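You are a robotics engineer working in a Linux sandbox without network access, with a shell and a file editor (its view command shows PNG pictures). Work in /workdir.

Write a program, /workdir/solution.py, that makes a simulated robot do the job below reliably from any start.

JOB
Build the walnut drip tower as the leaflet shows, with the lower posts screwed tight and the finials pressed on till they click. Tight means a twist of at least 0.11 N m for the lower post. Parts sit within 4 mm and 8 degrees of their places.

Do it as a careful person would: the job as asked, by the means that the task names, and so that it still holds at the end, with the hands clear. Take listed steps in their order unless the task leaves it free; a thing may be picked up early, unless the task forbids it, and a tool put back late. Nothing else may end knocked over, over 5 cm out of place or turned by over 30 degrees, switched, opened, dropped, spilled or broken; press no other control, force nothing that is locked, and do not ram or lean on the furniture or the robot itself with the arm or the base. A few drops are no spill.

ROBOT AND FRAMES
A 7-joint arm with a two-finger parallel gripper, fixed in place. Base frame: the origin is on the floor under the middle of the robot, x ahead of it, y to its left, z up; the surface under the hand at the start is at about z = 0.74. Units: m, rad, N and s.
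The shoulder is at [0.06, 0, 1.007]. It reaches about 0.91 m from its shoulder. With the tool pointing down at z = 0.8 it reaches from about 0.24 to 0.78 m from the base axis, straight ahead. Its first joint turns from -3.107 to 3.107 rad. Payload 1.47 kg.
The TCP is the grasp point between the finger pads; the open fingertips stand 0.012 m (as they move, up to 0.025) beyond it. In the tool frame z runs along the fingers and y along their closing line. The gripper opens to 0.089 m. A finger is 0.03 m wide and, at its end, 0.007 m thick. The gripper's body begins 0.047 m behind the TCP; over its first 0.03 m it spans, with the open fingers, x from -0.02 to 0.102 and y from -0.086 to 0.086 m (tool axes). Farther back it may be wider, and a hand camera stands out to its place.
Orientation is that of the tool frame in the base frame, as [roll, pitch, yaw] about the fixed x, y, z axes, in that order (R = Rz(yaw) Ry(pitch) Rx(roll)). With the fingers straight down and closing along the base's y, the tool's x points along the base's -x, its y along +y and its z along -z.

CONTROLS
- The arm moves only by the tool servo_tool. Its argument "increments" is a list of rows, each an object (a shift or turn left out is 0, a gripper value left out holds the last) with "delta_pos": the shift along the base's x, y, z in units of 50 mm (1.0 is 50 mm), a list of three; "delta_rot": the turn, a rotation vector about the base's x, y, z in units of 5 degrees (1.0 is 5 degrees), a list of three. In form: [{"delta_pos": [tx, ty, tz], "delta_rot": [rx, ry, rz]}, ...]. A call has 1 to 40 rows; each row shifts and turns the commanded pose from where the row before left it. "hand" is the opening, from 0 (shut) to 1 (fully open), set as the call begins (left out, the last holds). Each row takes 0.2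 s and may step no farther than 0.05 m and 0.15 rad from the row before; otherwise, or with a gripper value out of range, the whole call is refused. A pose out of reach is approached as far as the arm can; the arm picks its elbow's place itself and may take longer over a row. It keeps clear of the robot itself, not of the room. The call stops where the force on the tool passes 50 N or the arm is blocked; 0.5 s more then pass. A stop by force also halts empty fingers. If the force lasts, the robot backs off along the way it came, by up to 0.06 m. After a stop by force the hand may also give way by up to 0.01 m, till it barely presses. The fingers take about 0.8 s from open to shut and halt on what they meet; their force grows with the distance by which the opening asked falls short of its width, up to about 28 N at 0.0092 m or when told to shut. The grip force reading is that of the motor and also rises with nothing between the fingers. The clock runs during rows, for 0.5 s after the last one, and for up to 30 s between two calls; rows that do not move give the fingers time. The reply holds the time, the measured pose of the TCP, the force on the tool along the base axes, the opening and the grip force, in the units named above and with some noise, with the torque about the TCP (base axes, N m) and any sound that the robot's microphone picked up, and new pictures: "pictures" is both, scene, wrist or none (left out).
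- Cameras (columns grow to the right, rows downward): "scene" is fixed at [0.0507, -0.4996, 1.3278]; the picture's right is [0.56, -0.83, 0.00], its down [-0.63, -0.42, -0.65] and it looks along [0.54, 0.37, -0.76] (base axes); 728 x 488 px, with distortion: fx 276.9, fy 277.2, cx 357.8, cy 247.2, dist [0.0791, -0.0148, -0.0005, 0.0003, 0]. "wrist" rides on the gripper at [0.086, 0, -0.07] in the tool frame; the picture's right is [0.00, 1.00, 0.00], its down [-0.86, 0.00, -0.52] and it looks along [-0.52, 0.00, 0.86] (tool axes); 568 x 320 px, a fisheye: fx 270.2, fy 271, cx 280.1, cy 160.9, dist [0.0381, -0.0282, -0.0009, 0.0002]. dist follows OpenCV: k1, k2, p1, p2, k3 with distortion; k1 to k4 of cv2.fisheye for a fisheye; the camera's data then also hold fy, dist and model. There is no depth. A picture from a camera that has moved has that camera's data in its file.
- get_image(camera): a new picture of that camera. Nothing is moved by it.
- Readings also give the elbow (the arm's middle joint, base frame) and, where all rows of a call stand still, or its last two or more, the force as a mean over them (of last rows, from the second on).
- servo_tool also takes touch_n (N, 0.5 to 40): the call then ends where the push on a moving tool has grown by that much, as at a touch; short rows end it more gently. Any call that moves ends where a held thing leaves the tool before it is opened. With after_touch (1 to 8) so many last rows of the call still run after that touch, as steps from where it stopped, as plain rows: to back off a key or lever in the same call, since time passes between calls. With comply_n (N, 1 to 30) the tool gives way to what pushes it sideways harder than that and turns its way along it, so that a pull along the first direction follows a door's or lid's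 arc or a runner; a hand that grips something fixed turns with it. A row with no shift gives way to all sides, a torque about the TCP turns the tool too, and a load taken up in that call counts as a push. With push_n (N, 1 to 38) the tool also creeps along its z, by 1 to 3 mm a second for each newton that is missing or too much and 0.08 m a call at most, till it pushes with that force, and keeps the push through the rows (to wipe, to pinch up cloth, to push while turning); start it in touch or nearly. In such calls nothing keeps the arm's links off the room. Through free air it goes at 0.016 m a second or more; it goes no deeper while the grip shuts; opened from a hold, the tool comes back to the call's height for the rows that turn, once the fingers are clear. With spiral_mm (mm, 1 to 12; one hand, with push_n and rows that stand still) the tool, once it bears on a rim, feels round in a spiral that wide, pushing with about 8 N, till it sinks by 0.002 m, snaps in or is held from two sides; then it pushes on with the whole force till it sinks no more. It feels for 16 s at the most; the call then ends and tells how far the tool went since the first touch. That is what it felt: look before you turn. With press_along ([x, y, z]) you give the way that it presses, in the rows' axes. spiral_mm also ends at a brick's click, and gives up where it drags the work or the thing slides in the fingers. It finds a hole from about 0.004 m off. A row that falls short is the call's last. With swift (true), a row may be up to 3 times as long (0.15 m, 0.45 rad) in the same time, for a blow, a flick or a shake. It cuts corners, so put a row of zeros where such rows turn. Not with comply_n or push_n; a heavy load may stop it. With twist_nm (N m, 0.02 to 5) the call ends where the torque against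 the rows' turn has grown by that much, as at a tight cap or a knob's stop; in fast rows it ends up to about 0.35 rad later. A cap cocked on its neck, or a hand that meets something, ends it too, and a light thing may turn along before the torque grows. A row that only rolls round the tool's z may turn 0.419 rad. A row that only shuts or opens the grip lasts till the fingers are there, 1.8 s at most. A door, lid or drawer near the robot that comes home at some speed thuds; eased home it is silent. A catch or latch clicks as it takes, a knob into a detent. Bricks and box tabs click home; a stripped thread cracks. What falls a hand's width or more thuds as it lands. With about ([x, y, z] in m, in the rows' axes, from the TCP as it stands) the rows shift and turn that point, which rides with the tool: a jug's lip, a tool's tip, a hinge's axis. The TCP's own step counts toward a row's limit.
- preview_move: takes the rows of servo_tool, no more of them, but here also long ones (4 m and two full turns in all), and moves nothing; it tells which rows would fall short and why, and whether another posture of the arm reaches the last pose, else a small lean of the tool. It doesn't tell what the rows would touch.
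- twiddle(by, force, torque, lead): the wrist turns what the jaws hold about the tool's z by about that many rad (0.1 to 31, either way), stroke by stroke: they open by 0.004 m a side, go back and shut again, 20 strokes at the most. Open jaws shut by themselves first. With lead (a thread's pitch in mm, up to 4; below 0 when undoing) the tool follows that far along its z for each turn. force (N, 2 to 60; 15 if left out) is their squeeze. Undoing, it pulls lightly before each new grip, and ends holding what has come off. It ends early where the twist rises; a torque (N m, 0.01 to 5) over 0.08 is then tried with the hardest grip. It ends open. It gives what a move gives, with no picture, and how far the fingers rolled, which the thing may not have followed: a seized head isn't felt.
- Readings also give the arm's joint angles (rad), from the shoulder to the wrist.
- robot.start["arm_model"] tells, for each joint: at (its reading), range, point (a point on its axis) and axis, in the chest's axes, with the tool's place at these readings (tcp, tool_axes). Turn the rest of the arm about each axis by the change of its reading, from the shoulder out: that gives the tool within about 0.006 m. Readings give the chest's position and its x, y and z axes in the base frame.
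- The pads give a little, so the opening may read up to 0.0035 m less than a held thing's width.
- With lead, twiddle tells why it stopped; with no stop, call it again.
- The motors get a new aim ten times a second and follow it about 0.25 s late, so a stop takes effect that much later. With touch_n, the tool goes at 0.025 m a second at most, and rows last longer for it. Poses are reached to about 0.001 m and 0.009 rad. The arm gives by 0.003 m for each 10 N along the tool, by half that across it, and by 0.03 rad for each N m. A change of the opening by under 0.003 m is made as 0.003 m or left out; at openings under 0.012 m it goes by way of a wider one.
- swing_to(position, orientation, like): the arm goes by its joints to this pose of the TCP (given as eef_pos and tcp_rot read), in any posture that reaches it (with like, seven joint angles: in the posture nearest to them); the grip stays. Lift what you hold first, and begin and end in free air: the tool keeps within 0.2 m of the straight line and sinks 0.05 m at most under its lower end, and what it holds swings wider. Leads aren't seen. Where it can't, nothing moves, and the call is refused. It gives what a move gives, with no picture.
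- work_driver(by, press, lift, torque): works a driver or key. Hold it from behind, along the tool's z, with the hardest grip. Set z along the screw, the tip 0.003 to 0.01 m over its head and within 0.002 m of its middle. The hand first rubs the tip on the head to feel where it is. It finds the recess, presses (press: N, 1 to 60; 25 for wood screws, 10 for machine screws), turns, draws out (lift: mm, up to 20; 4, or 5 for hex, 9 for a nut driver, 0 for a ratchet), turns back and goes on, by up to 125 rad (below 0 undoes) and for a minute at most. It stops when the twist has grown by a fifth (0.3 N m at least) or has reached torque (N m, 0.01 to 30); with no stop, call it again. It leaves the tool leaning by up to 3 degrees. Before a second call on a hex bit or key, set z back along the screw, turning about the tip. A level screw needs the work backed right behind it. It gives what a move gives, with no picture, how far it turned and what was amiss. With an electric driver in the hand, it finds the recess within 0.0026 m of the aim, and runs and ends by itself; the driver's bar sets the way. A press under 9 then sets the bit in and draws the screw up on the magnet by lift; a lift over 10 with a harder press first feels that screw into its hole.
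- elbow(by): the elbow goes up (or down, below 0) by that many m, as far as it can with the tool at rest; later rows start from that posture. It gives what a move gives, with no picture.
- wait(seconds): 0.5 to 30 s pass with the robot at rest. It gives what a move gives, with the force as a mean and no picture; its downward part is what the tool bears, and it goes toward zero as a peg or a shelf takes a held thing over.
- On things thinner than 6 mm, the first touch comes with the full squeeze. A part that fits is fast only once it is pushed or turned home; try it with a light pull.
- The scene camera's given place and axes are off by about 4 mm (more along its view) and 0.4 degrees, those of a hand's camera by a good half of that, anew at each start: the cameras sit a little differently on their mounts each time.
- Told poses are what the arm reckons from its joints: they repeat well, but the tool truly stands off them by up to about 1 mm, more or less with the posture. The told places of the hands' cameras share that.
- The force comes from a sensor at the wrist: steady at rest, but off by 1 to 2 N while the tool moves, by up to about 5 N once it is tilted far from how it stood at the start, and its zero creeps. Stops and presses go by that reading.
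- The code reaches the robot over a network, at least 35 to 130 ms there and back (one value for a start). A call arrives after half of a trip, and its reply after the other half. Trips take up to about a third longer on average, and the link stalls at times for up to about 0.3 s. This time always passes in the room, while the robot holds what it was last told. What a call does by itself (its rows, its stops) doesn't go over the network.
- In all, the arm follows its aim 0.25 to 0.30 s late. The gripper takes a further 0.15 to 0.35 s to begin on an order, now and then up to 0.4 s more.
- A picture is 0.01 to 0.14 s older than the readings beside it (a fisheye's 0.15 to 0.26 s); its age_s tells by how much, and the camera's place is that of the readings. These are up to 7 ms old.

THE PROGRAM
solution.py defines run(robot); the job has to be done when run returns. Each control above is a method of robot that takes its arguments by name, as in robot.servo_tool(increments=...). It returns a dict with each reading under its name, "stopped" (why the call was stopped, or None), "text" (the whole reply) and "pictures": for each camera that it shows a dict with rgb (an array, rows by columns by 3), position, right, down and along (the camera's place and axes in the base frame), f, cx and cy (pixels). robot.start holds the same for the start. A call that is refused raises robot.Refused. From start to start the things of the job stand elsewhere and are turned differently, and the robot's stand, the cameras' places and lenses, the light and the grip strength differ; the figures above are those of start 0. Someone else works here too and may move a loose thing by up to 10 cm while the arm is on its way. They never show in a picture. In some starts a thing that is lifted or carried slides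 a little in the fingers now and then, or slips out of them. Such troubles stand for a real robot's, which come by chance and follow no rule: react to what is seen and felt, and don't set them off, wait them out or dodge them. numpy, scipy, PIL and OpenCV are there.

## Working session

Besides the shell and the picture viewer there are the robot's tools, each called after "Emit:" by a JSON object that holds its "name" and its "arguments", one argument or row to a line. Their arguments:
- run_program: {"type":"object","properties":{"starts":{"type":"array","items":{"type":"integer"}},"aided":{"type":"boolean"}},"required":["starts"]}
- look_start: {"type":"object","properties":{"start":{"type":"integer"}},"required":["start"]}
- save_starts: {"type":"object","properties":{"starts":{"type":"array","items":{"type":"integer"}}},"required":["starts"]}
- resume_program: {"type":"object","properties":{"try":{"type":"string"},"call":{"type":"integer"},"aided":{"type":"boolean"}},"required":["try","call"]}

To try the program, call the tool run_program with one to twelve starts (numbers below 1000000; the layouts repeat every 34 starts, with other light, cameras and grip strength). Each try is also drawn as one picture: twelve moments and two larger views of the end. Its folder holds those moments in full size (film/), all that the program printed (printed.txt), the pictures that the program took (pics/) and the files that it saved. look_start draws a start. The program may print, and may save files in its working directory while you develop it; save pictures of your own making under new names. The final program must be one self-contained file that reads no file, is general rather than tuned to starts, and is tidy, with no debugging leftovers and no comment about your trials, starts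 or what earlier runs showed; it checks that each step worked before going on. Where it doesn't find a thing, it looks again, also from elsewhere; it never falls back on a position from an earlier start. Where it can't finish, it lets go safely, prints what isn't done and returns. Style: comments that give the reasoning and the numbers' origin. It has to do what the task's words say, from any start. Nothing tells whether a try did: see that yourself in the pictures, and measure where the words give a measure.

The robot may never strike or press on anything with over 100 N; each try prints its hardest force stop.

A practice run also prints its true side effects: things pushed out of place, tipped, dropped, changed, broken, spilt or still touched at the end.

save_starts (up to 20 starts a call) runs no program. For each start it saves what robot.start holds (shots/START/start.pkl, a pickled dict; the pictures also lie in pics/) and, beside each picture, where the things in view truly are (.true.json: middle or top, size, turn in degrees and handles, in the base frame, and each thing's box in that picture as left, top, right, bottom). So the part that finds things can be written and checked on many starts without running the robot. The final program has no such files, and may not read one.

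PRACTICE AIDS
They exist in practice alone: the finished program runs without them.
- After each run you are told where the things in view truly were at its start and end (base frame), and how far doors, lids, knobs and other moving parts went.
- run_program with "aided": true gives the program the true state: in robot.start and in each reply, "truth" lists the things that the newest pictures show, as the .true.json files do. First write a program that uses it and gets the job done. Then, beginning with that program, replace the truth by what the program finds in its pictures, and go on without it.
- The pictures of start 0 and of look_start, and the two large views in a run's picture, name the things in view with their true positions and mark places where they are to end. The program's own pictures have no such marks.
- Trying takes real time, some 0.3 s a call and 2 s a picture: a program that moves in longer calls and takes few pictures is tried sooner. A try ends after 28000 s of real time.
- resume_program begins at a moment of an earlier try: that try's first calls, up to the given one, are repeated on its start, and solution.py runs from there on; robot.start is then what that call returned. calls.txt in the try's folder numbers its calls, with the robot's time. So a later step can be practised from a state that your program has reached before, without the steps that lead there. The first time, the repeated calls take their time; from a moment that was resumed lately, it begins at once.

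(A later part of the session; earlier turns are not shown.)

View /workdir/v/a.png

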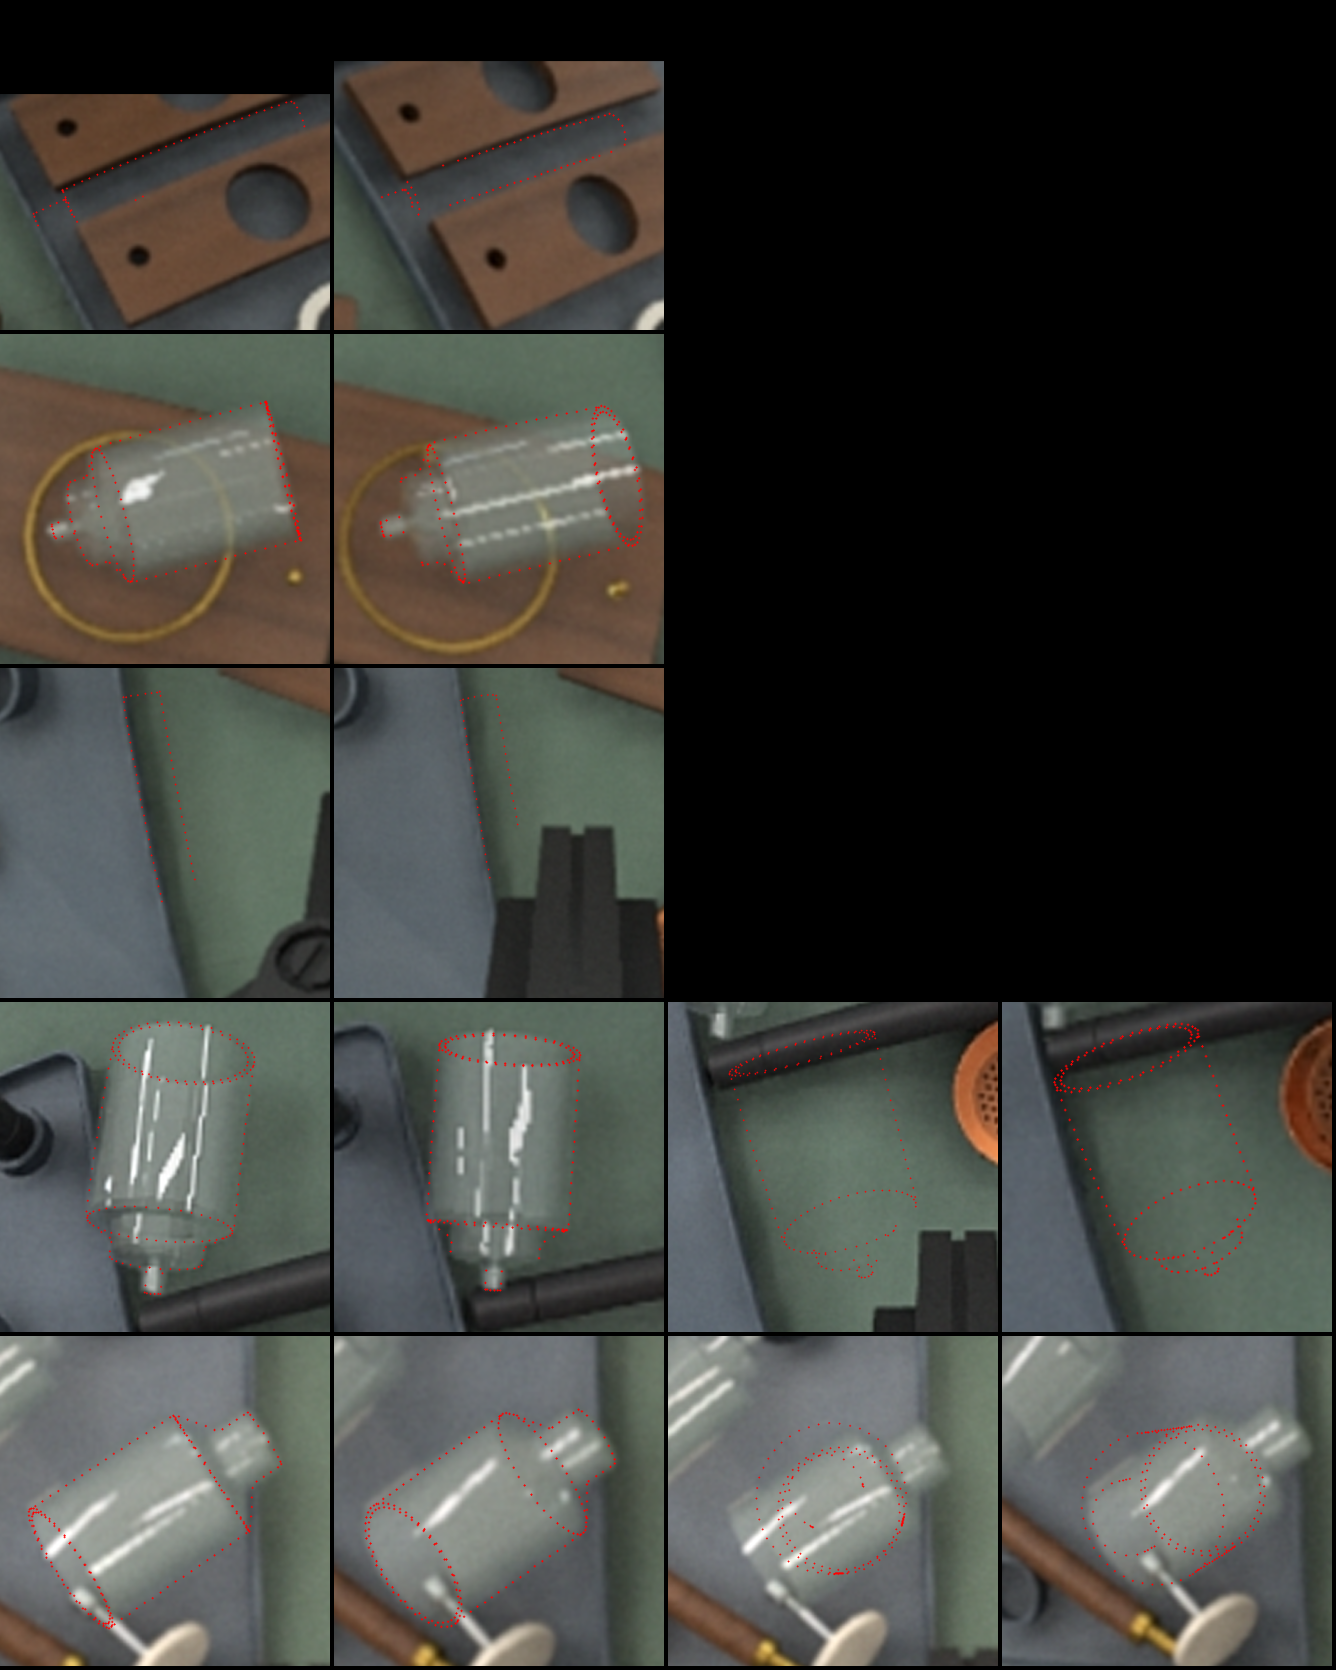

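```bash
cd /workdir; wc -l src/*; cat src/10_geom.py src/20_shapes.py
```

```text
   94 src/10_geom.py
  205 src/20_shapes.py
  277 src/30_arm.py
  256 src/40_sight.py
  238 src/50_find.py
  113 src/60_plan.py
  703 src/70_job.py
 1886 total
from collections import namedtuple
from contextlib import suppress
from itertools import product

import cv2
import numpy as np
from scipy import ndimage
from scipy.sparse.csgraph import dijkstra
from scipy.spatial.transform import Rotation

MM = 0.001
DEG = np.pi / 180
UP = np.array([0.0, 0.0, 1.0])
CHANCE = np.random.default_rng(0)


# ---------------------------------------------------------------- geometry

def unit(v):
    v = np.asarray(v, float)
    return v / (np.linalg.norm(v, axis=-1, keepdims=True) + 1e-12)


def cross(a, b):
    return np.array([a[1] * b[2] - a[2] * b[1], a[2] * b[0] - a[0] * b[2], a[0] * b[1] - a[1] * b[0]])


def turn(vector):
    """The rotation matrix of a rotation vector."""
    return Rotation.from_rotvec(np.asarray(vector, float)).as_matrix()


def turn_between(old, new):
    """The rotation vector that carries one orientation into another."""
    return Rotation.from_matrix(new @ old.T).as_rotvec()


def heading(angle):
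    return np.array([np.cos(angle), np.sin(angle), 0.0])


def bearing(v):
    return np.arctan2(v[1], v[0])


def wrap(angle):
    return (angle + np.pi) % (2 * np.pi) - np.pi


def angle_between(a, b):
    return np.arccos(np.clip(unit(a) @ unit(b), -1, 1))


class Pose:
    """A place and an orientation."""

    def __init__(self, p, R=None):
        self.p = np.array(p, float)
        self.R = np.eye(3) if R is None else np.array(R, float)

    def __matmul__(self, other):
        return Pose(self.p + self.R @ other.p, self.R @ other.R)

    def inverse(self):
        back = np.linalg.inv(self.R)    # unlike the transpose, this doesn't let rounding errors grow
        return Pose(-back @ self.p, back)

    def apply(self, points):
        return np.asarray(points, float) @ self.R.T + self.p

    def local(self, points):
        return (np.asarray(points, float) - self.p) @ self.R

    def shifted(self, shift):
        return Pose(self.p + shift, self.R)

    def raised(self, height):
        return self.shifted(UP * height)

    def nudged(self, six):
        """Shifted and turned about its own origin, along the outer axes."""
        return Pose(self.p + six[:3], turn(six[3:]) @ self.R)

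    @property
    def axis(self):
        return self.R[:, 2]

    @property
    def tilt(self):
        return angle_between(self.axis, UP)

    @property
    def yaw(self):
        return bearing(self.R[:, 0])


# ------------------------------------------------------------------ shapes
# Sizes are in mm, measured on the parts. A shape's origin is the middle of its
# foot when it stands as in the leaflet.

def circle(radius, height, x=0.0, spacing=4 * MM, start=0.0, end=2 * np.pi):
    """Points on a level circle or an arc of it, and their tangents."""
    count = int(round(np.clip(2 * np.pi * radius / spacing, 12, 0.18 / spacing) * (end - start) / (2 * np.pi)))
    a = start + (np.arange(count) + 0.5) * (end - start) / max(count, 1)
    c, s = np.cos(a), np.sin(a)
    return np.array([x + radius * c, radius * s, 0 * a + height]).T, np.array([-s, c, 0 * a]).T


def segment(start, end, spacing=4 * MM):
    """Points on a straight edge, and their tangents."""
    run = np.subtract(end, start)
    count = int(np.clip(round(np.linalg.norm(run) / spacing), 1, 30))
    return start + (np.arange(count)[:, None] + 0.5) / count * run, np.tile(unit(run), (count, 1))


def joined(edges):
    return tuple(np.vstack(column) for column in zip(*edges))


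def from_box(beyond):
    """The signed distance from a box, given how far points lie beyond its faces."""
    return np.linalg.norm(np.maximum(beyond, 0), axis=-1) + np.minimum(beyond.max(-1), 0)


def inner_points(shape):
    """Points inside the material: from any side, they show the part's colour."""
    box = np.random.default_rng(0).uniform(-1, 1, (4000, 3)) * [shape.radius, shape.radius, shape.height / 2]
    points = box + shape.middle
    return points[shape.distance(points) < -0.7 * MM][:150]


class Turned:
    """A part with an axis of revolution.

    outside and bore run upward as (radius, height); rims are the circles that
    show as edges in a picture.
    """
    round = True
    CELL = 0.5 * MM
    PAD = 20 * MM

    def __init__(self, name, outside, bore, rims, colour):
        self.name, self.colour = name, colour
        self.outside = np.array(outside) * MM
        self.rims = np.array(rims) * MM
        self.radius, self.height = self.outside.max(0)
        self.middle = UP * self.height / 2
        self.bound = np.hypot(self.radius, self.height / 2)
        self.edges = {spacing: joined([circle(*rim, 0, spacing) for rim in self.rims]) for spacing in (2 * MM, 4 * MM)}
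        profile = np.vstack([[0, 0], self.outside, [0, self.height]])
        self.corners, self.runs = profile[:-1], np.diff(profile, axis=0)
        # Convex corners that are no rims show only where they make the silhouette.
        self.bulges = [k for k in range(1, len(self.runs)) if np.linalg.det(self.runs[k - 1:k + 1]) > 0
                       and abs(self.rims - self.corners[k]).max(1).min() > 1.2 * MM]
        r = np.arange(0, self.radius + self.PAD, self.CELL)[:, None]
        z = np.arange(-self.PAD, self.height + self.PAD, self.CELL) + self.CELL / 2
        solid = r < np.interp(z, *self.outside.T[::-1], left=0, right=0)
        if bore:
            solid &= r >= np.interp(z, *np.array(bore).T[::-1] * MM, left=0, right=0)
        edt = ndimage.distance_transform_edt
        self.field = np.where(solid, 0.5 - edt(solid), edt(~solid) - 0.5) * self.CELL
        heights = np.union1d(self.outside[:, 1], np.arange(0, self.height, 12 * MM))
        rings = [(np.interp(h, *self.outside.T[::-1]), h) for h in heights]
        self.skin = joined([circle(*ring) for ring in rings + list(self.outside)])[0][::2]
        self.core = inner_points(self)

    def distance(self, points):
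        """Signed distance of points (own frame) from the material."""
        r, z = np.hypot(points[..., 0], points[..., 1]), points[..., 2] + self.PAD
        i = np.minimum(r / self.CELL + 0.5, self.field.shape[0] - 1).astype(int)
        j = np.clip(z / self.CELL, 0, self.field.shape[1] - 1).astype(int)
        beyond = np.hypot(np.maximum(r - self.radius, 0),
                          np.maximum(abs(points[..., 2] - self.height / 2) - self.height / 2, 0))
        return np.where(beyond > self.PAD, beyond, self.field[i, j])

    def contour(self, eye):
        """The rims, and the lines where the surface turns away from the eye."""
        spacing = (2 if np.linalg.norm(eye - self.middle) < 0.2 else 4) * MM
        (r, z), (dr, dz), toward = self.corners.T, self.runs.T, bearing(eye)
        facing = np.arccos(np.clip((r * dz + dr * (eye[2] - z)) / (np.hypot(*eye[:2]) * dz + 1e-12), -1, 1))
        edges = [self.edges[spacing]]
        for side in (-1, 1):
            for k in np.flatnonzero((dz > 2 * MM) & (abs(np.cos(facing)) < 0.95)):
                out = heading(toward + side * facing[k])
                start = out * r[k] + UP * z[k]
                edges.append(segment(start, start + out * dr[k] + UP * dz[k], spacing))
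            edges += [circle(r[k], z[k], 0, spacing, *sorted(toward + side * facing[k - 1:k + 1])) for k in self.bulges]
        return joined(edges)

    def depth_below(self, axis):
        """How far the part reaches below its origin when its axis points this way."""
        return max(self.outside @ [np.hypot(*axis[:2]), -axis[2]])


class Board:
    """A flat, oblong part; rims are circles on it as (radius, height, x)."""
    round = False

    def __init__(self, name, size, rims, colour, hole=0.0, inset=0.0):
        self.name, self.colour, self.hole = name, colour, hole * MM
        self.half = np.array(size) * MM / 2
        self.height = size[2] * MM
        self.radius = np.hypot(*self.half[:2])
        self.middle = UP * self.height / 2
        self.bound = np.linalg.norm(self.half)
        self.rims = np.array(rims).reshape(-1, 3) * MM
        x, y, z = *(self.half[:2] - inset * MM), self.height - inset * MM
        corners = np.array([(x, y, z), (-x, y, z), (-x, -y, z), (x, -y, z)])
        sides = [segment(a, b) for a, b in zip(corners, np.roll(corners, 1, 0))]
        self.edges = joined(sides + [circle(*rim) for rim in self.rims])
        top = joined(sides)[0][::2]
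        self.skin = np.vstack([top, top * [1, 1, 0]])
        self.core = inner_points(self)

    def distance(self, points):
        box = from_box(abs(points - self.middle) - self.half)
        return np.maximum(box, self.hole - np.hypot(points[..., 0], points[..., 1])) if self.hole else box

    def contour(self, eye):
        return self.edges

    def depth_below(self, axis):
        return 0.0


class Tray(Board):
    """A shallow tray: a floor within a thin rim with round corners."""
    FLOOR = 6 * MM
    RIM = 2.7 * MM
    CORNER = 12 * MM

    def beyond(self, points):
        """How far points lie outside the rim, seen from above."""
        q = abs(points[..., :2]) - self.half[:2] + self.CORNER
        return from_box(q) - self.CORNER

    def distance(self, points):
        beyond, z = self.beyond(points), points[..., 2]
        return np.minimum(from_box(np.stack([abs(beyond + self.RIM / 2) - self.RIM / 2, z - self.height], -1)),
                          from_box(np.stack([beyond, z - self.FLOOR], -1)))

    def contour(self, eye):
        points, tangents = self.edges
        straight = (abs(points[:, :2]) < self.half[:2] - self.CORNER).any(1)
        points, tangents = points[straight], tangents[straight]
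        return joined([(points, tangents), (points + self.RIM * np.cross(tangents, UP), tangents)])


POST_X = 72 * MM        # studs and shelf holes lie this far from the middle

BASE = Board("base", (190, 120, 18), [(44.7, 20.5, 0), (42.1, 20.5, 0)], "wood", inset=0.4)
TRAY = Tray("tray", (270, 329.4, 16.5), [], "tray")
SHELF = Board("shelf", (184, 58, 10), [(22, 10, 0), (5.5, 10, 72), (5.5, 10, -72)], "wood", hole=22)
LOWER_POST = Turned("lower post", [(9.9, 0), (9.9, 122), (4.9, 122), (4.9, 156), (3.5, 157.5)], [],
                    [(10, 121.8), (5, 155.8), (3.5, 157.7)], "wood brass")
UPPER_POST = Turned("upper post", [(9.8, 0), (9.9, 128), (4.9, 128), (4.9, 147), (3.5, 148.5)], [],
                    [(10, 128.2), (4.9, 129), (5, 147), (3.5, 148.7)], "dark brass")
CARAFE = Turned("carafe", [(38, 0), (38.5, 3), (40.2, 30), (40.5, 52), (24.6, 78), (24.6, 100.5)],
                [(36.5, 4), (38.5, 52), (22.6, 78), (22.6, 100.5)], [(38.5, 3), (24.3, 100.5), (22.5, 100.3)], "glass")
COVER = Turned("carafe cover", [(20, 0), (20, 8), (27, 8), (27, 15)], [(8, 0), (8, 15)],
               [(27, 9), (27, 15), (8, 15)], "dark")
RING = Turned("seat ring", [(21.7, 0), (21.7, 8.5), (27, 8.5), (27, 16)], [(18.5, 0), (18.5, 16)],
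              [(27, 9.3), (27, 15.8), (18.4, 15.7), (18.6, 1.2)], "white")
BREW_GLASS = Turned("brew glass", [(3, 0), (3, 10), (17.3, 12), (17.3, 19), (27.8, 25.5), (27.8, 94.5)],
                    [(15, 22), (25.6, 28), (25.6, 94.5)], [(27.3, 25.2), (28, 94.5), (25.6, 94.5)], "glass")
FILTER = Turned("stone filter", [(23.2, 0), (24, 4.5), (2.4, 4.5), (2.4, 45), (6, 45), (6, 57), (4.5, 58.5)], [],
                [(23.8, 4.4), (20.6, 6), (6, 57), (4.4, 58.5)], "white stone")
DISH = Turned("shower dish", [(24.5, 0), (24.5, 6), (29.3, 6), (29.3, 16.2)],
              [(23, 2), (23, 7), (28, 8), (28, 16.2)], [(29.3, 6.4), (29.3, 16.3)], "copper glint")
FINIAL = Turned("finial", [(10.2, 0), (10.2, 13.6), (9.5, 17), (6.7, 21.4)], [(5, 0), (5, 18)],
                [(10.2, 0.2), (5, 0), (6.7, 21.3)], "brass glint")
VALVE = Turned("drip valve", [(2.7, 0), (2.7, 8), (5, 8), (5, 27), (17.5, 27), (17.5, 40), (24, 40), (24, 48.2)],
               [(15.5, 30), (15.5, 48.2)], [(24, 48.2), (15.6, 47.2)], "brass glint")
WATER_GLASS = Turned("water glass", [(12.8, 0), (12.8, 14), (28.4, 25.5), (29.5, 96)],
                     [(11.5, 16), (27, 27), (27.7, 96)], [(28.5, 26), (29.7, 96), (27.7, 96)], "glass")
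LID = Turned("lid", [(27, 0), (27, 7), (30.6, 7), (30.6, 10.5), (28.6, 12.5), (9, 13), (9, 25.8), (6.9, 28)], [],
             [(30.6, 10.5), (8.9, 13.1), (9, 25.8), (6.9, 28)], "wood")
HOLDERS = [Turned("holder", [(radius, 0), (radius, height)], [(radius - 3.5, 0), (radius - 3.5, height)],
                  [(radius, 0), (radius, height), (radius - 3.5, height)], "holder")
           for radius, height in ((22.5, 22), (23, 39), (18, 10))]
# What the posts and the shelves rest in or on, on their trays.
COLLAR = Turned("collar", [(14, 0), (14, 12)], [(11, 0), (11, 12)], [(14, 12)], None)
RIBS = Board("ribs", (96, 44, 7), [], None)
BASE.hub = Turned("brass ring", [(42, 17), (42, 20.5)], [], BASE.rims[:, :2] / MM, "wood")
SHELF.hub = Turned("shelf hole", [(29, 6.5), (29, 10)], [(22, 6.5), (22, 10)], [(22, 10)], "wood")


class Thing:
    """A shape at a place in the room; rating tells how well pictures bear that out, from 0 to 1."""

    def __init__(self, shape, pose, rating=0.0):
        self.shape, self.pose, self.rating = shape, pose, rating

    @property
    def middle(self):
        return self.pose.apply(self.shape.middle)

    def distance(self, points):
        return self.shape.distance(self.pose.local(points))
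```

```bash
cd /workdir; cat src/30_arm.py
```

```text
# ----------------------------------------------------------- hand and arm

TABLE = 0.74
SHOULDER = np.array([0.06, 0.0, 1.007])
FULL_OPENING = 0.089
FLIP = np.diag([1.0, -1.0, -1.0])
# The hand camera in the tool frame; its columns are right, down and along.
LENS = Pose([0.086, 0, -0.07], [[0, -0.8556, -0.5176], [1, 0, 0], [0, -0.5176, 0.8556]])
LENS_TILT = 31.2 * DEG


def hand_pose(p, yaw, lean=0.0, roll=0.0):
    """The hand pointing down, its camera on the side yaw; a lean lifts the camera."""
    return Pose(p, Rotation.from_euler("ZYX", [yaw, -lean, roll]).as_matrix() @ FLIP)


def hand_angles(pose):
    yaw, pitch, roll = Rotation.from_matrix(pose.R @ FLIP).as_euler("ZYX")
    return yaw, -pitch, roll


def outward(p):
    return bearing(p - SHOULDER)


def tip_depth(width):
    """How far the fingertips stand beyond the TCP: they swing on 55 mm links."""
    return np.sqrt(0.055 ** 2 - (width / 2 - 0.009) ** 2) - 0.030


def hand_balls(width):
    """The hand as balls (x, y, z, radius) in the tool frame; the fingertips come first."""
    tip, pad = tip_depth(width), width / 2
    # Along their edges the points are so close that a tray's rim can't pass between them.
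    edges = [(x, 0) for x in np.linspace(-0.015, 0.015, 9)] + list(product((-0.015, 0.015), np.arange(4, 21, 4) * MM))
    balls = [(x, side * (pad + y), tip - z, 0.0) for side in (-1, 1)
             for x, z in edges + [(0, 0.007), (0, 0.014)] for y in (0, 0.007 + z / 6)]
    for side in (-1, 1):
        for x in (-0.01, 0, 0.01):
            balls += [(x, side * (pad + 0.006), tip - 0.025, 0.006), (x, side * (pad + 0.009), tip - 0.039, 0.009)]
        balls += [(0, side * (pad + 0.016), tip - 0.058, 0.016), (0, side * (pad + 0.028), tip - 0.08, 0.015)]
    balls += [(0, y, -0.07, 0.024) for y in (-0.032, -0.011, 0.011, 0.032)]
    balls += [(0, y, z, 0.036) for y in (-0.02, 0.02) for z in (-0.095, -0.13)]
    balls += [(0, 0, z, 0.044) for z in (-0.17, -0.21, -0.25)]
    balls += [(-0.043, 0, -0.088, 0.024), (-0.043, 0, -0.113, 0.024)]          # sensor box
    balls += [(0.05, 0, -0.115, 0.012), (0.07, 0, -0.10, 0.012), (0.093, 0, -0.081, 0.025)]  # camera
    return np.array(balls)


def postures(poses):
    """For each pose: the joint angles with the elbow up, the arm's spare reach, and balls along its links.

    Link lengths are those of robot.start["arm_model"]. The wrist lies 0.247 m
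    behind the TCP and 0.076 m to the side, in the plane of forearm and tool.
    """
    def dot(a, b):
        return (a * b).sum(1)

    def link(slope):
        return out * np.sin(slope)[:, None] + UP * np.cos(slope)[:, None]

    upper, fore = np.hypot(0.0525, 0.293), np.hypot(0.0775, 0.3425)
    p, x, z = np.array([(pose.p - SHOULDER, pose.R[:, 0], pose.axis) for pose in poses]).swapaxes(0, 1)
    forearm = unit(p * [1, 1, 0])
    for _ in range(8):
        side = unit(forearm - dot(forearm, z)[:, None] * z)
        wrist = p - 0.247 * z - 0.076 * side
        out, span = unit(wrist * [1, 1, 0]), np.linalg.norm(wrist, axis=1)
        slope, d = np.arccos(wrist[:, 2] / span), np.clip(span, 0.06, upper + fore)
        first = slope - np.arccos(np.minimum(1, (upper ** 2 + d * d - fore ** 2) / (2 * upper * d)))
        second = slope + np.arccos(np.minimum(1, (fore ** 2 + d * d - upper ** 2) / (2 * fore * d))) + 0.2225
        before, forearm = forearm, link(second)
    normal, hinge = np.cross(UP, out), np.cross(side, z)
    q = np.array([bearing(out.T), first - 0.1773, 0 * first, second - first + 0.1773,
                  np.arctan2(dot(np.cross(normal, hinge), forearm), dot(normal, hinge)),
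                  np.arccos(np.clip(dot(forearm, z), -1, 1)), np.arctan2(dot(np.cross(side, x), z), dot(side, x))])
    # Keep off the mast behind the shoulder, the joints' limits, and the straight wrist, where the arm has to whirl.
    usable = ((abs(q[0]) < 1.8) & (q[3] < 3.08) & (abs(q[4]) < 1.9) & (q[5] > 0.3) & (q[5] < 2.9) & (abs(q[6]) < 2.9)
              & (dot(before, forearm) > np.cos(0.05)))
    elbow = upper * link(first)
    links = SHOULDER + np.concatenate([np.linspace(0 * elbow, elbow, 5, axis=1), np.linspace(elbow, wrist, 7, axis=1)], 1)
    return Postures(q.T, np.where(usable, upper + fore - span, -1.0), np.dstack([links, np.full(links.shape[:2], 0.07)]))


Postures = namedtuple("Postures", "angles spare links")


def to_polar(pose):
    """Bearing, distance and height from the shoulder's axis, and the hand's angles to that bearing."""
    yaw, lean, roll = hand_angles(pose)
    v = pose.p - SHOULDER
    return np.array([bearing(v), np.hypot(*v[:2]), pose.p[2], wrap(yaw - bearing(v)), lean, roll])


def from_polar(c):
    p = SHOULDER * [1, 1, 0] + heading(c[0]) * c[1] + UP * c[2]
    return hand_pose(p, c[0] + c[3], c[4], c[5])


def polar_span(a, b):
    """The length of the way between two polar poses, and the hand's turn on it."""
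    d = b - a
    return (np.linalg.norm([d[0] * max(a[1], b[1]), d[1], d[2]]),
            np.linalg.norm([d[0] + d[3], d[4], d[5]]) + abs(d[5]) / 2)


def arc(start, end, step, swing=0.14):
    """Poses from start to end that go round the shoulder and never wind the wrist past its stop."""
    a, b = to_polar(start), to_polar(end)
    count = int(np.ceil(max(*np.divide(polar_span(a, b), (step, swing)), 1e-6)))
    return [from_polar(a + (b - a) * k / count) for k in range(1, count + 1)]


def backed(hand, distance):
    return hand.shifted(-hand.axis * distance)


def detours(end):
    """Places by which to leave or reach a pose: higher, nearer the robot, with the hand as it is or straight."""
    c = to_polar(end)
    heights = [c[2] + 0.025, c[2] + 0.06] + [z for z in (0.94, 1.01, 1.08, 1.15, 1.22, 1.3) if z > c[2] + 0.08]
    radii = [c[1]] + [r for r in (c[1] - 0.04, 0.55, 0.45, 0.32) if r < c[1] - 0.03]
    attitudes = [c[3:]] + [[0, lean, 0] for lean in (0, 0.5) if np.linalg.norm(c[3:] - [0, lean, 0]) > 0.45]
    return ([backed(end, 0.04), backed(end, 0.08)]
            + [from_polar([c[0], r, z, *angles]) for z, r, angles in product(heights, radii, attitudes)])


def line(start, end, step):
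    shift, swing = end.p - start.p, turn_between(start.R, end.R)
    count = int(np.ceil(max(np.linalg.norm(shift) / step, np.linalg.norm(swing) / 0.14, 1e-6)))
    return [start.nudged(np.r_[shift, swing] * k / count) for k in range(1, count + 1)]


class Trouble(Exception):
    """A step did not go as it should."""


class Room:
    """What the arm has to keep clear of."""

    def __init__(self):
        self.fixtures, self.loose, self.tower = [], [], []
        self.table, self.bins = None, []
        self.whim = 0.0             # how much chance has a say in the plans, so that one that failed isn't repeated

    @property
    def things(self):
        return self.fixtures + self.loose + self.tower

    def gaps(self, poses, balls, ignore=()):
        """For each pose, how near the arm and the hand's balls come to anything, up to 5 cm; -1 out of reach."""
        arm = postures(poses)
        centres = np.hstack([[pose.apply(balls[:, :3]) for pose in poses], arm.links[..., :3]])
        radii = np.hstack([np.tile(balls[:, 3], (len(poses), 1)), arm.links[..., 3]])
        gaps = np.minimum(0.05, centres[..., 2] - radii - TABLE)
        low, high = centres.min((0, 1)) - 0.12, centres.max((0, 1)) + 0.12
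        for thing in self.things:
            middle, bound = thing.middle, thing.shape.bound
            if thing not in ignore and (low < middle + bound).all() and (high > middle - bound).all():
                near = ((centres - middle) ** 2).sum(-1) < (bound + radii + 0.05) ** 2
                gaps[near] = np.minimum(gaps[near], thing.distance(centres[near]) - radii[near])
        return np.where(arm.spare > 0.001, gaps.min(1), -1.0)

    def gap(self, poses, balls, ignore=()):
        return self.gaps(poses, balls, ignore).min()

    def peril(self, poses):
        """How far poses are into the zone where a part that fell would be gone: the table's margin and the bins."""
        points = np.array([pose.p for pose in poses]) * [1, 1, 0] + UP * (TABLE + 0.05)
        depths = [self.table.distance(points + UP * 0.05)] + [-box.distance(points) for box in self.bins]
        return np.maximum(np.max(depths, 0) + 0.06, 0)

    def route(self, start, goal, balls, ignore=(), laden=False):
        """The legs of a short, free way, or None. Legs are checked only once the shortest way leads over them."""
        ends = np.array([start.p, goal.p])
        tight = np.maximum(self.gaps([start, goal], balls, ignore), -0.004)

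        def toll(poses):
            """A way may be as tight as its ends are there; farther on it needs 8 mm, and should have 3 cm."""
            gaps = self.gaps(poses, balls, ignore)
            away = np.linalg.norm(np.array([pose.p for pose in poses])[:, None] - ends, axis=2)
            needed = np.minimum(0.008, (np.minimum(0.7 * tight, tight - MM) + 0.15 * away).min(1))
            wanted = np.minimum(0.03, (tight + 0.3 * away).min(1))
            risk = laden and max(0, self.peril(poses).max() - self.peril([start, goal]).max() - 0.005)
            return np.inf if (gaps < needed).any() else 25 * max(0, (wanted - gaps).max()) + min(5 * risk, 0.35)

        if toll(arc(start, goal, 0.012, 0.07)) == 0:
            return [(start, goal)]
        stops = [start, goal] + [pose for end in (start, goal) for pose in detours(end) if toll([pose]) < 0.4]
        polar = [to_polar(stop) for stop in stops]
        costs = np.array([[np.dot(polar_span(a, b), (1, 0.08)) + 0.02 for a in polar] for b in polar])
        checked = set()
        while len(checked) < 1600:
            lengths, before = dijkstra(costs, indices=0, return_predecessors=True)
            if np.isinf(lengths[1]):
                break
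            way = [1]
            while way[0]:
                way.insert(0, before[way[0]])
            legs = [leg for leg in zip(way, way[1:]) if leg not in checked]
            if not legs:
                return [(stops[a], stops[b]) for a, b in zip(way, way[1:])]
            # Legs mostly fail at the ends of a way, and grossly, which a coarse look shows sooner.
            a, b = min(legs, key=min)
            checked |= {(a, b), (b, a)}
            extra = toll(arc(stops[a], stops[b], 0.06, 0.4))
            costs[a, b] = costs[b, a] = costs[a, b] + (extra if np.isinf(extra) else toll(arc(stops[a], stops[b], 0.012, 0.07)))
        return None


class Arm:
    """The robot's controls, in terms of poses.

    Rows move the commanded pose, and the joints settle up to 0.6 mm off it, now
    to this side, now to that. So aim, the estimate of that pose, follows the
    readings only slowly; going by each reading would double the scatter.
    """

    def __init__(self, robot):
        self.robot, self.heard = robot, ""
        self.read(robot.start)

    def read(self, reply, aim=None):
        self.reply = reply
        self.pose = Pose(reply["eef_pos"], Rotation.from_euler("xyz", reply["tcp_rot"]).as_matrix())
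        self.width = reply["gripper_width"]
        self.force = np.array(reply.get("mean force", reply["wrist_force"]))
        self.stopped = reply["stopped"]
        self.heard += "".join(row for row in reply["text"].splitlines() if row.startswith("heard"))
        self.aim = self.pose
        if aim and not self.stopped:
            miss = np.r_[self.pose.p - aim.p, turn_between(aim.R, self.pose.R)]
            if np.linalg.norm(miss[:3]) < 2.5 * MM and np.linalg.norm(miss[3:]) < 0.02:
                self.aim = aim.nudged(0.3 * miss)

    def follow(self, poses, rest=0, width=None, look=False, **options):
        """Go through poses, one row each, then rest for some rows. True if nothing stopped the arm."""
        poses = list(poses)
        poses += [poses[-1] if poses else self.aim] * rest
        if width is not None:
            options["hand"] = float(np.clip(width / FULL_OPENING, 0, 1))
        while poses:
            part, poses = poses[:40], poses[40:]
            rows = [{} if new is old else {"delta_pos": ((new.p - old.p) / 0.05).tolist(),
                                           "delta_rot": (turn_between(old.R, new.R) / (5 * DEG)).tolist()}
                    for old, new in zip([self.aim] + part, part)]
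            if look and not poses:
                options["pictures"] = "wrist"
            self.read(self.robot.servo_tool(increments=rows, **options), part[-1])
            if self.stopped:
                return False
            if poses:
                poses[:1] = line(self.aim, poses[0], 0.048)
        return True

    def straight(self, goal, step=0.02, **options):
        return self.follow(line(self.aim, goal, step), **options)

    def shift(self, by, step=0.02, **options):
        return self.straight(self.aim.shifted(by), step, **options)

    def grip(self, width, **options):
        self.follow([], rest=1, width=width, **options)

    def unwind(self, pose):
        """Go to a pose by the joints, into the posture with which the ways are planned."""
        orientation = Rotation.from_matrix(pose.R).as_euler("xyz")
        with suppress(self.robot.Refused):
            self.read(self.robot.swing_to(position=pose.p.tolist(), orientation=orientation.tolist(),
                                          like=postures([pose]).angles[0].tolist()))

    def lift_elbow(self):
        """Long moves let the elbow drift sideways, and the ways are planned with it on top."""
        if np.linalg.norm(self.reply["elbow"] - postures([self.pose]).links[0, 4, :3]) > 0.06:
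            self.read(self.robot.elbow(by=0.15))
```

```bash
cd /workdir; cat src/40_sight.py
```

```text
# ---------------------------------------------------------------- pictures

class Camera:
    """What all hand pictures of a run share: the mount's error and the colour balance."""

    def __init__(self):
        self.fix = np.zeros(6)
        self.gain = np.ones(3, np.float32)


class View:
    """A picture of the hand camera."""
    ZOOM = 2            # the edge field has this many cells to a pixel

    def __init__(self, camera, picture, hand, width):
        self.camera, self.picture, self.hand, self.width = camera, picture, hand, width
        self.told = Pose(picture["position"], np.column_stack([picture[k] for k in ("right", "down", "along")]))
        self.rgb = picture["rgb"]
        # The square root evens out the grain and gives dark parts their due.
        self.tone = 16 * np.sqrt(self.rgb + np.float32(8))
        self.clear, self.purpose, self.fields = self.clear_pixels(), None, None
        self.grain = np.median(abs(self.tensor())[self.clear > 0])

    def lens(self, fix=None):
        fix = self.camera.fix if fix is None else fix
        return self.told @ Pose(fix[:3], turn(fix[3:]))

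    def project(self, points, lens=None):
        x, y, z = np.moveaxis((lens or self.lens()).local(points), -1, 0)
        picture, r = self.picture, np.hypot(x, y) + 1e-12
        t = np.minimum(np.arctan2(r, z), 1.4)
        scale = t * np.polyval([*picture["dist"][::-1], 1], t * t) / r
        return np.stack([picture["cx"] + picture["f"] * scale * x, picture["cy"] + picture["fy"] * scale * y], -1)

    def clear_pixels(self):
        """The pixels that show the room: inside the image circle and not on a finger."""
        rows, columns = self.rgb.shape[:2]
        clear = np.zeros((rows, columns), np.uint8)
        cv2.circle(clear, (int(self.picture["cx"]), int(self.picture["cy"])), int(1.04 * self.picture["f"]), 1, -1)
        for block in finger_blocks(self.width):
            outline = cv2.convexHull(self.project(self.hand.apply(block)).astype(np.int32))
            cv2.fillConvexPoly(clear, outline, 0)
        return cv2.erode(clear, np.ones((5, 5), np.uint8), borderValue=0)

    def at(self, image, uv, how=cv2.INTER_LINEAR):
        uv = uv.astype(np.float32)
        if uv.ndim == 2:
            return cv2.remap(image, uv[None], None, how)[0]
        return cv2.remap(image, uv, None, how)

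    def shows(self, uv):
        return self.at(self.clear, uv, cv2.INTER_NEAREST) > 0

    def colours(self, uv):
        return self.at(self.rgb, uv) * self.camera.gain

    def tensor(self):
        """The squared gradient as a complex number, so with twice its direction."""
        smooth = cv2.GaussianBlur(self.tone, None, 0.6)
        return ((cv2.Scharr(smooth, -1, 1, 0) + 1j * cv2.Scharr(smooth, -1, 0, 1)) ** 2).mean(-1) / 32 ** 2

    def field(self, tint, blur):
        """For finding a part of this colour: the edges, blurred by some pixels, and where the colour shows.

        An edge's strength saturates, so that weak ones count too; glass makes
        none but weak ones. The doubled direction makes light-to-dark and
        dark-to-light alike, and lets grain and cloth average out.
        """
        if (tint, blur) != self.purpose:
            edges = self.tensor()
            square = abs(edges)
            edges *= self.clear / (square + 3 * self.grain)
            if tint == "glass":
                edges *= faintness(np.sqrt(ndimage.maximum_filter(square, 3)))
            edges = ndimage.gaussian_filter(np.dstack([edges.real, edges.imag]) * 127, (blur, blur, 0))
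            edges = cv2.resize(edges, None, fx=self.ZOOM, fy=self.ZOOM)
            mask = self.clear * tinted(self.rgb * self.camera.gain, tint)
            self.purpose = tint, blur
            self.fields = np.rint(edges).astype(np.int8), np.kron(mask, np.ones((self.ZOOM,) * 2, np.uint8))
        return self.fields


def faintness(slope):
    """1 for an edge that glass could make, falling to 0 for stronger ones."""
    return 1 / (1 + (slope / 13) ** 4)


def finger_blocks(width):
    """The fingers and their links as convex sets of corners in the tool frame, for masking pictures."""
    tip, pad = tip_depth(width), width / 2
    sections = [(0.015, pad, pad + 0.007, tip), (0.015, pad, pad + 0.013, tip - 0.03),
                (0.016, pad, pad + 0.024, tip - 0.04), (0.018, 0, 0.055, -0.065), (0.03, 0, 0.06, -0.09)]
    return [np.array([(x, side * y, z) for half, inner, outer, z in pair for x in (-half, 0, half)
                      for y in np.linspace(inner, outer, 3)])
            for side in (-1, 1) for pair in zip(sections, sections[1:])]


# Colours, with the table balanced to TABLE_GREEN, as bounds on
# brightness, log(red / green) and log(green / blue).
TABLE_GREEN = np.float32([100, 125, 100])
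TINTS = {"table": [(45, -0.32, 0.14), (200, -0.16, 0.32)],
         "tray": [(30, -0.26, -0.12), (190, -0.08, 0.09)],
         "wood": [(20, 0.10, 0.18), (170, 0.40, 0.60)],
         "white": [(125, -0.14, 0.0), (500, 0.06, 0.28)],
         "dark": [(0, -0.30, -0.10), (92, 0.08, 0.30)],
         "holder": [(0, -0.45, -0.35), (125, -0.05, 0.12)],
         "glass": [(60, -0.22, 0.06), (500, 0.0, 0.20)],
         "stone": [(60, -0.10, 0.08), (500, 0.08, 0.34)],
         "glint": [(215, -0.25, 0.10), (500, 0.30, 1.00)],
         "any": [(0, -9, -9), (999, 9, 9)],
         "copper": [(30, 0.08, 0.22), (500, 1.20, 1.20)],
         "brass": [(25, -0.10, 0.42), (500, 0.30, 3.00)]}


def tinted(colours, tint):
    """Which colours have the tint, or one of several that it names."""
    logs = np.log(colours + 1)
    marks = np.stack([colours.mean(-1), logs[..., 0] - logs[..., 1], logs[..., 1] - logs[..., 2]], -1)
    return np.any([((marks >= TINTS[name][0]) & (marks <= TINTS[name][1])).all(-1) for name in tint.split()], 0)


def tint_of(thing):
    """Standing glass takes any colour from behind it; lying, it shows as a pale veil."""
    return "any" if thing.shape.colour == "glass" and thing.pose.tilt < 0.3 else thing.shape.colour


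def hidden(points, eye, blockers):
    """Which points lie behind one of the opaque blockers, seen from the eye."""
    rays, behind = unit(eye - points), np.zeros(len(points), bool)
    for thing in blockers:
        if thing.shape.colour in ("glass", None):
            continue
        bound, offset = thing.shape.bound, thing.middle - points
        along = (offset * rays).sum(1)
        near = np.flatnonzero((along > -bound) & ((offset ** 2).sum(1) - along ** 2 < bound ** 2) & ~behind)
        if len(near):
            steps = np.maximum(along[near] - bound, 1.5 * MM)[:, None] + np.arange(0, 2 * bound, 2.5 * MM)
            inside = thing.distance(points[near, None] + steps[..., None] * rays[near, None])
            behind[near] = inside.min(1) < -0.6 * MM
    return behind


def outline(things, view, others=()):
    """The points of the things' edges that a picture should show, and their tangents."""
    eye, edges = view.lens().p, []
    for thing in things:
        points, tangents = thing.shape.contour(thing.pose.local(eye))
        edges.append((thing.pose.apply(points), tangents @ thing.pose.R.T))
    points, tangents = joined(edges)
    keep = view.shows(view.project(points))
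    keep[keep] = ~hidden(points[keep], eye, [*things, *others])
    return points[keep], tangents[keep]


def find_edges(view, points, tangents, reach, glass):
    """The picture's edges within reach (pixels) across an outline: places, normals, weights, offsets."""
    uv = view.project(points)
    along = unit(view.project(points + 1e-4 * tangents) - uv)
    normal = along[:, ::-1] * [1, -1]
    steps = np.arange(-reach - 2, reach + 2.01, 0.25)
    across = uv[:, None] + steps[:, None] * normal[:, None]
    strips = [view.at(view.tone, across + side * along[:, None], cv2.INTER_CUBIC) for side in (-1, 0, 1)]
    slope = np.linalg.norm(ndimage.gaussian_filter1d(sum(strips) / 3, 2.2, axis=1, order=1), axis=2) * 4
    askew = np.linalg.norm(ndimage.gaussian_filter1d(strips[2] - strips[0], 2.2, axis=1), axis=2) / 2
    peak = (slope >= np.roll(slope, 1, 1)) & (slope > np.roll(slope, -1, 1)) & (abs(steps) <= reach)
    strength = peak * view.shows(across) * slope ** 2 / (slope ** 2 + 4 * askew ** 2 + 4 * view.grain)
    if glass:
        strength *= 0.3 + 0.7 * faintness(slope)
    best = np.clip((strength * np.exp(-(steps / reach) ** 2)).argmax(1), 1, len(steps) - 2)
    rows = np.arange(len(uv))
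    a, b, c = (slope[rows, best + k] for k in (-1, 0, 1))
    offset = steps[best] + 0.25 * np.clip(0.5 * (a - c) / np.minimum(a - 2 * b + c, -1e-6), -1, 1)
    return uv + offset[:, None] * normal, normal, strength[rows, best], offset


def fit(things, views, spread, others=(), reaches=(4, 3, 2, 1.5, 1.2), mount=None, pivot=None):
    """Move the things as one so that their outlines meet the pictures' edges.

    spread holds how far they may be off: three shifts and three turns in the frame
    of pivot, or else about the first one's middle. With mount, a like spread for
    the camera, its error is found as well. Returns the moved things, and the
    share of their outlines that then lies on edges.
    """
    camera, pivot = views[0].camera, pivot or Pose(things[0].middle)
    glass = tint_of(things[0]) == "glass"
    sigma = np.r_[spread, np.zeros(6) if mount is None else mount]
    free, x, told = np.flatnonzero(sigma), np.zeros(12), camera.fix

    def motion(x):
        return pivot @ Pose(x[:3], turn(x[3:6])) @ pivot.inverse()

    def sightings(reach):
        moved = [Thing(thing.shape, motion(x) @ thing.pose) for thing in things]
        seen = []
        for view in views:
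            points, tangents = outline(moved, view, others)
            if len(points):
                seen.append((view, motion(x).local(points), *find_edges(view, points, tangents, reach, glass)))
        return moved, seen

    def misses(x):
        move = motion(x)
        return np.concatenate([((view.project(move.apply(points), view.lens(told + x[6:])) - uv) * normal).sum(1)
                               for view, points, uv, normal, _, _ in seen])

    for reach in reaches:
        _, seen = sightings(reach)
        if not seen:
            return things, 0.0
        strength = np.concatenate([s[4] for s in seen])
        miss = misses(x)
        slopes = np.column_stack([(misses(x + np.eye(12)[k] * sigma[k] * 0.01) - miss) / 0.01 for k in free])
        step = np.zeros(len(free))
        for _ in range(4):
            # Neighbouring points err alike, so each counts as if it were a whole pixel unsure.
            weight = strength / (1 + ((miss + slopes @ step) / (0.35 * reach)) ** 2)
            step = -np.linalg.solve(slopes.T @ (weight[:, None] * slopes) + np.eye(len(free)),
                                    slopes.T @ (weight * miss) + x[free] / sigma[free])
        x[free] += step * sigma[free]
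        camera.fix = told + x[6:]
    moved, seen = sightings(1.2)
    hits = [strength * np.exp(-offset ** 2) for *_, strength, offset in seen]
    return moved, sum(h.sum() for h in hits) / (sum(map(len, hits)) + 10)


def best_views(views, point, count):
    """The pictures that show a point largest and most squarely."""
    def merit(view):
        around = point + 0.025 * np.array([(0, 0, 0), (1, 0, 0), (-1, 0, 0), (0, 1, 0), (0, -1, 0)])
        line_of_sight = view.told.p - point
        return view.shows(view.project(around)).mean() * line_of_sight[2] / (line_of_sight @ line_of_sight)
    merits = np.array([merit(view) for view in views])
    return [views[k] for k in np.argsort(-merits)[:count] if merits[k] > max(0.3 * merits.max(), 0)]


def match(thing, views, offsets, blur=0):
    """How well a thing's outline and colour fit the pictures, for each of some small offsets."""
    def look_up(image, points):
        uv = view.project(points + MM * np.eye(4, 3, -1)[:, None])
        moved = uv[0] + np.tensordot(offsets / MM, uv[1:] - uv[0], 1)
        cells = ((moved + 0.5) * view.ZOOM).astype(np.int32)
        rows = image.reshape(image.shape[0] * image.shape[1], -1)
        return rows.take(cells[..., 1] * image.shape[1] + cells[..., 0], 0, mode="clip").reshape(len(offsets), -1)

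    edge_sum, colour_sum, count = np.zeros(len(offsets)), 0, 10
    for view in views:
        points, tangents = outline([thing], view)
        if len(points):
            edges, mask = view.field(tint_of(thing), blur)
            facing = -(unit(view.project(points + 1e-4 * tangents) - view.project(points)) @ [1, -1j]) ** 2
            edge_sum += look_up(edges, points) @ np.c_[facing.real, -facing.imag].astype(np.float32).ravel() / 127
            colour_sum += look_up(mask, thing.pose.apply(thing.shape.core[:50])).mean(1) * len(points)
            count += len(points)
    return edge_sum / count * (0.3 + 0.7 * (colour_sum / count) ** 2)
```

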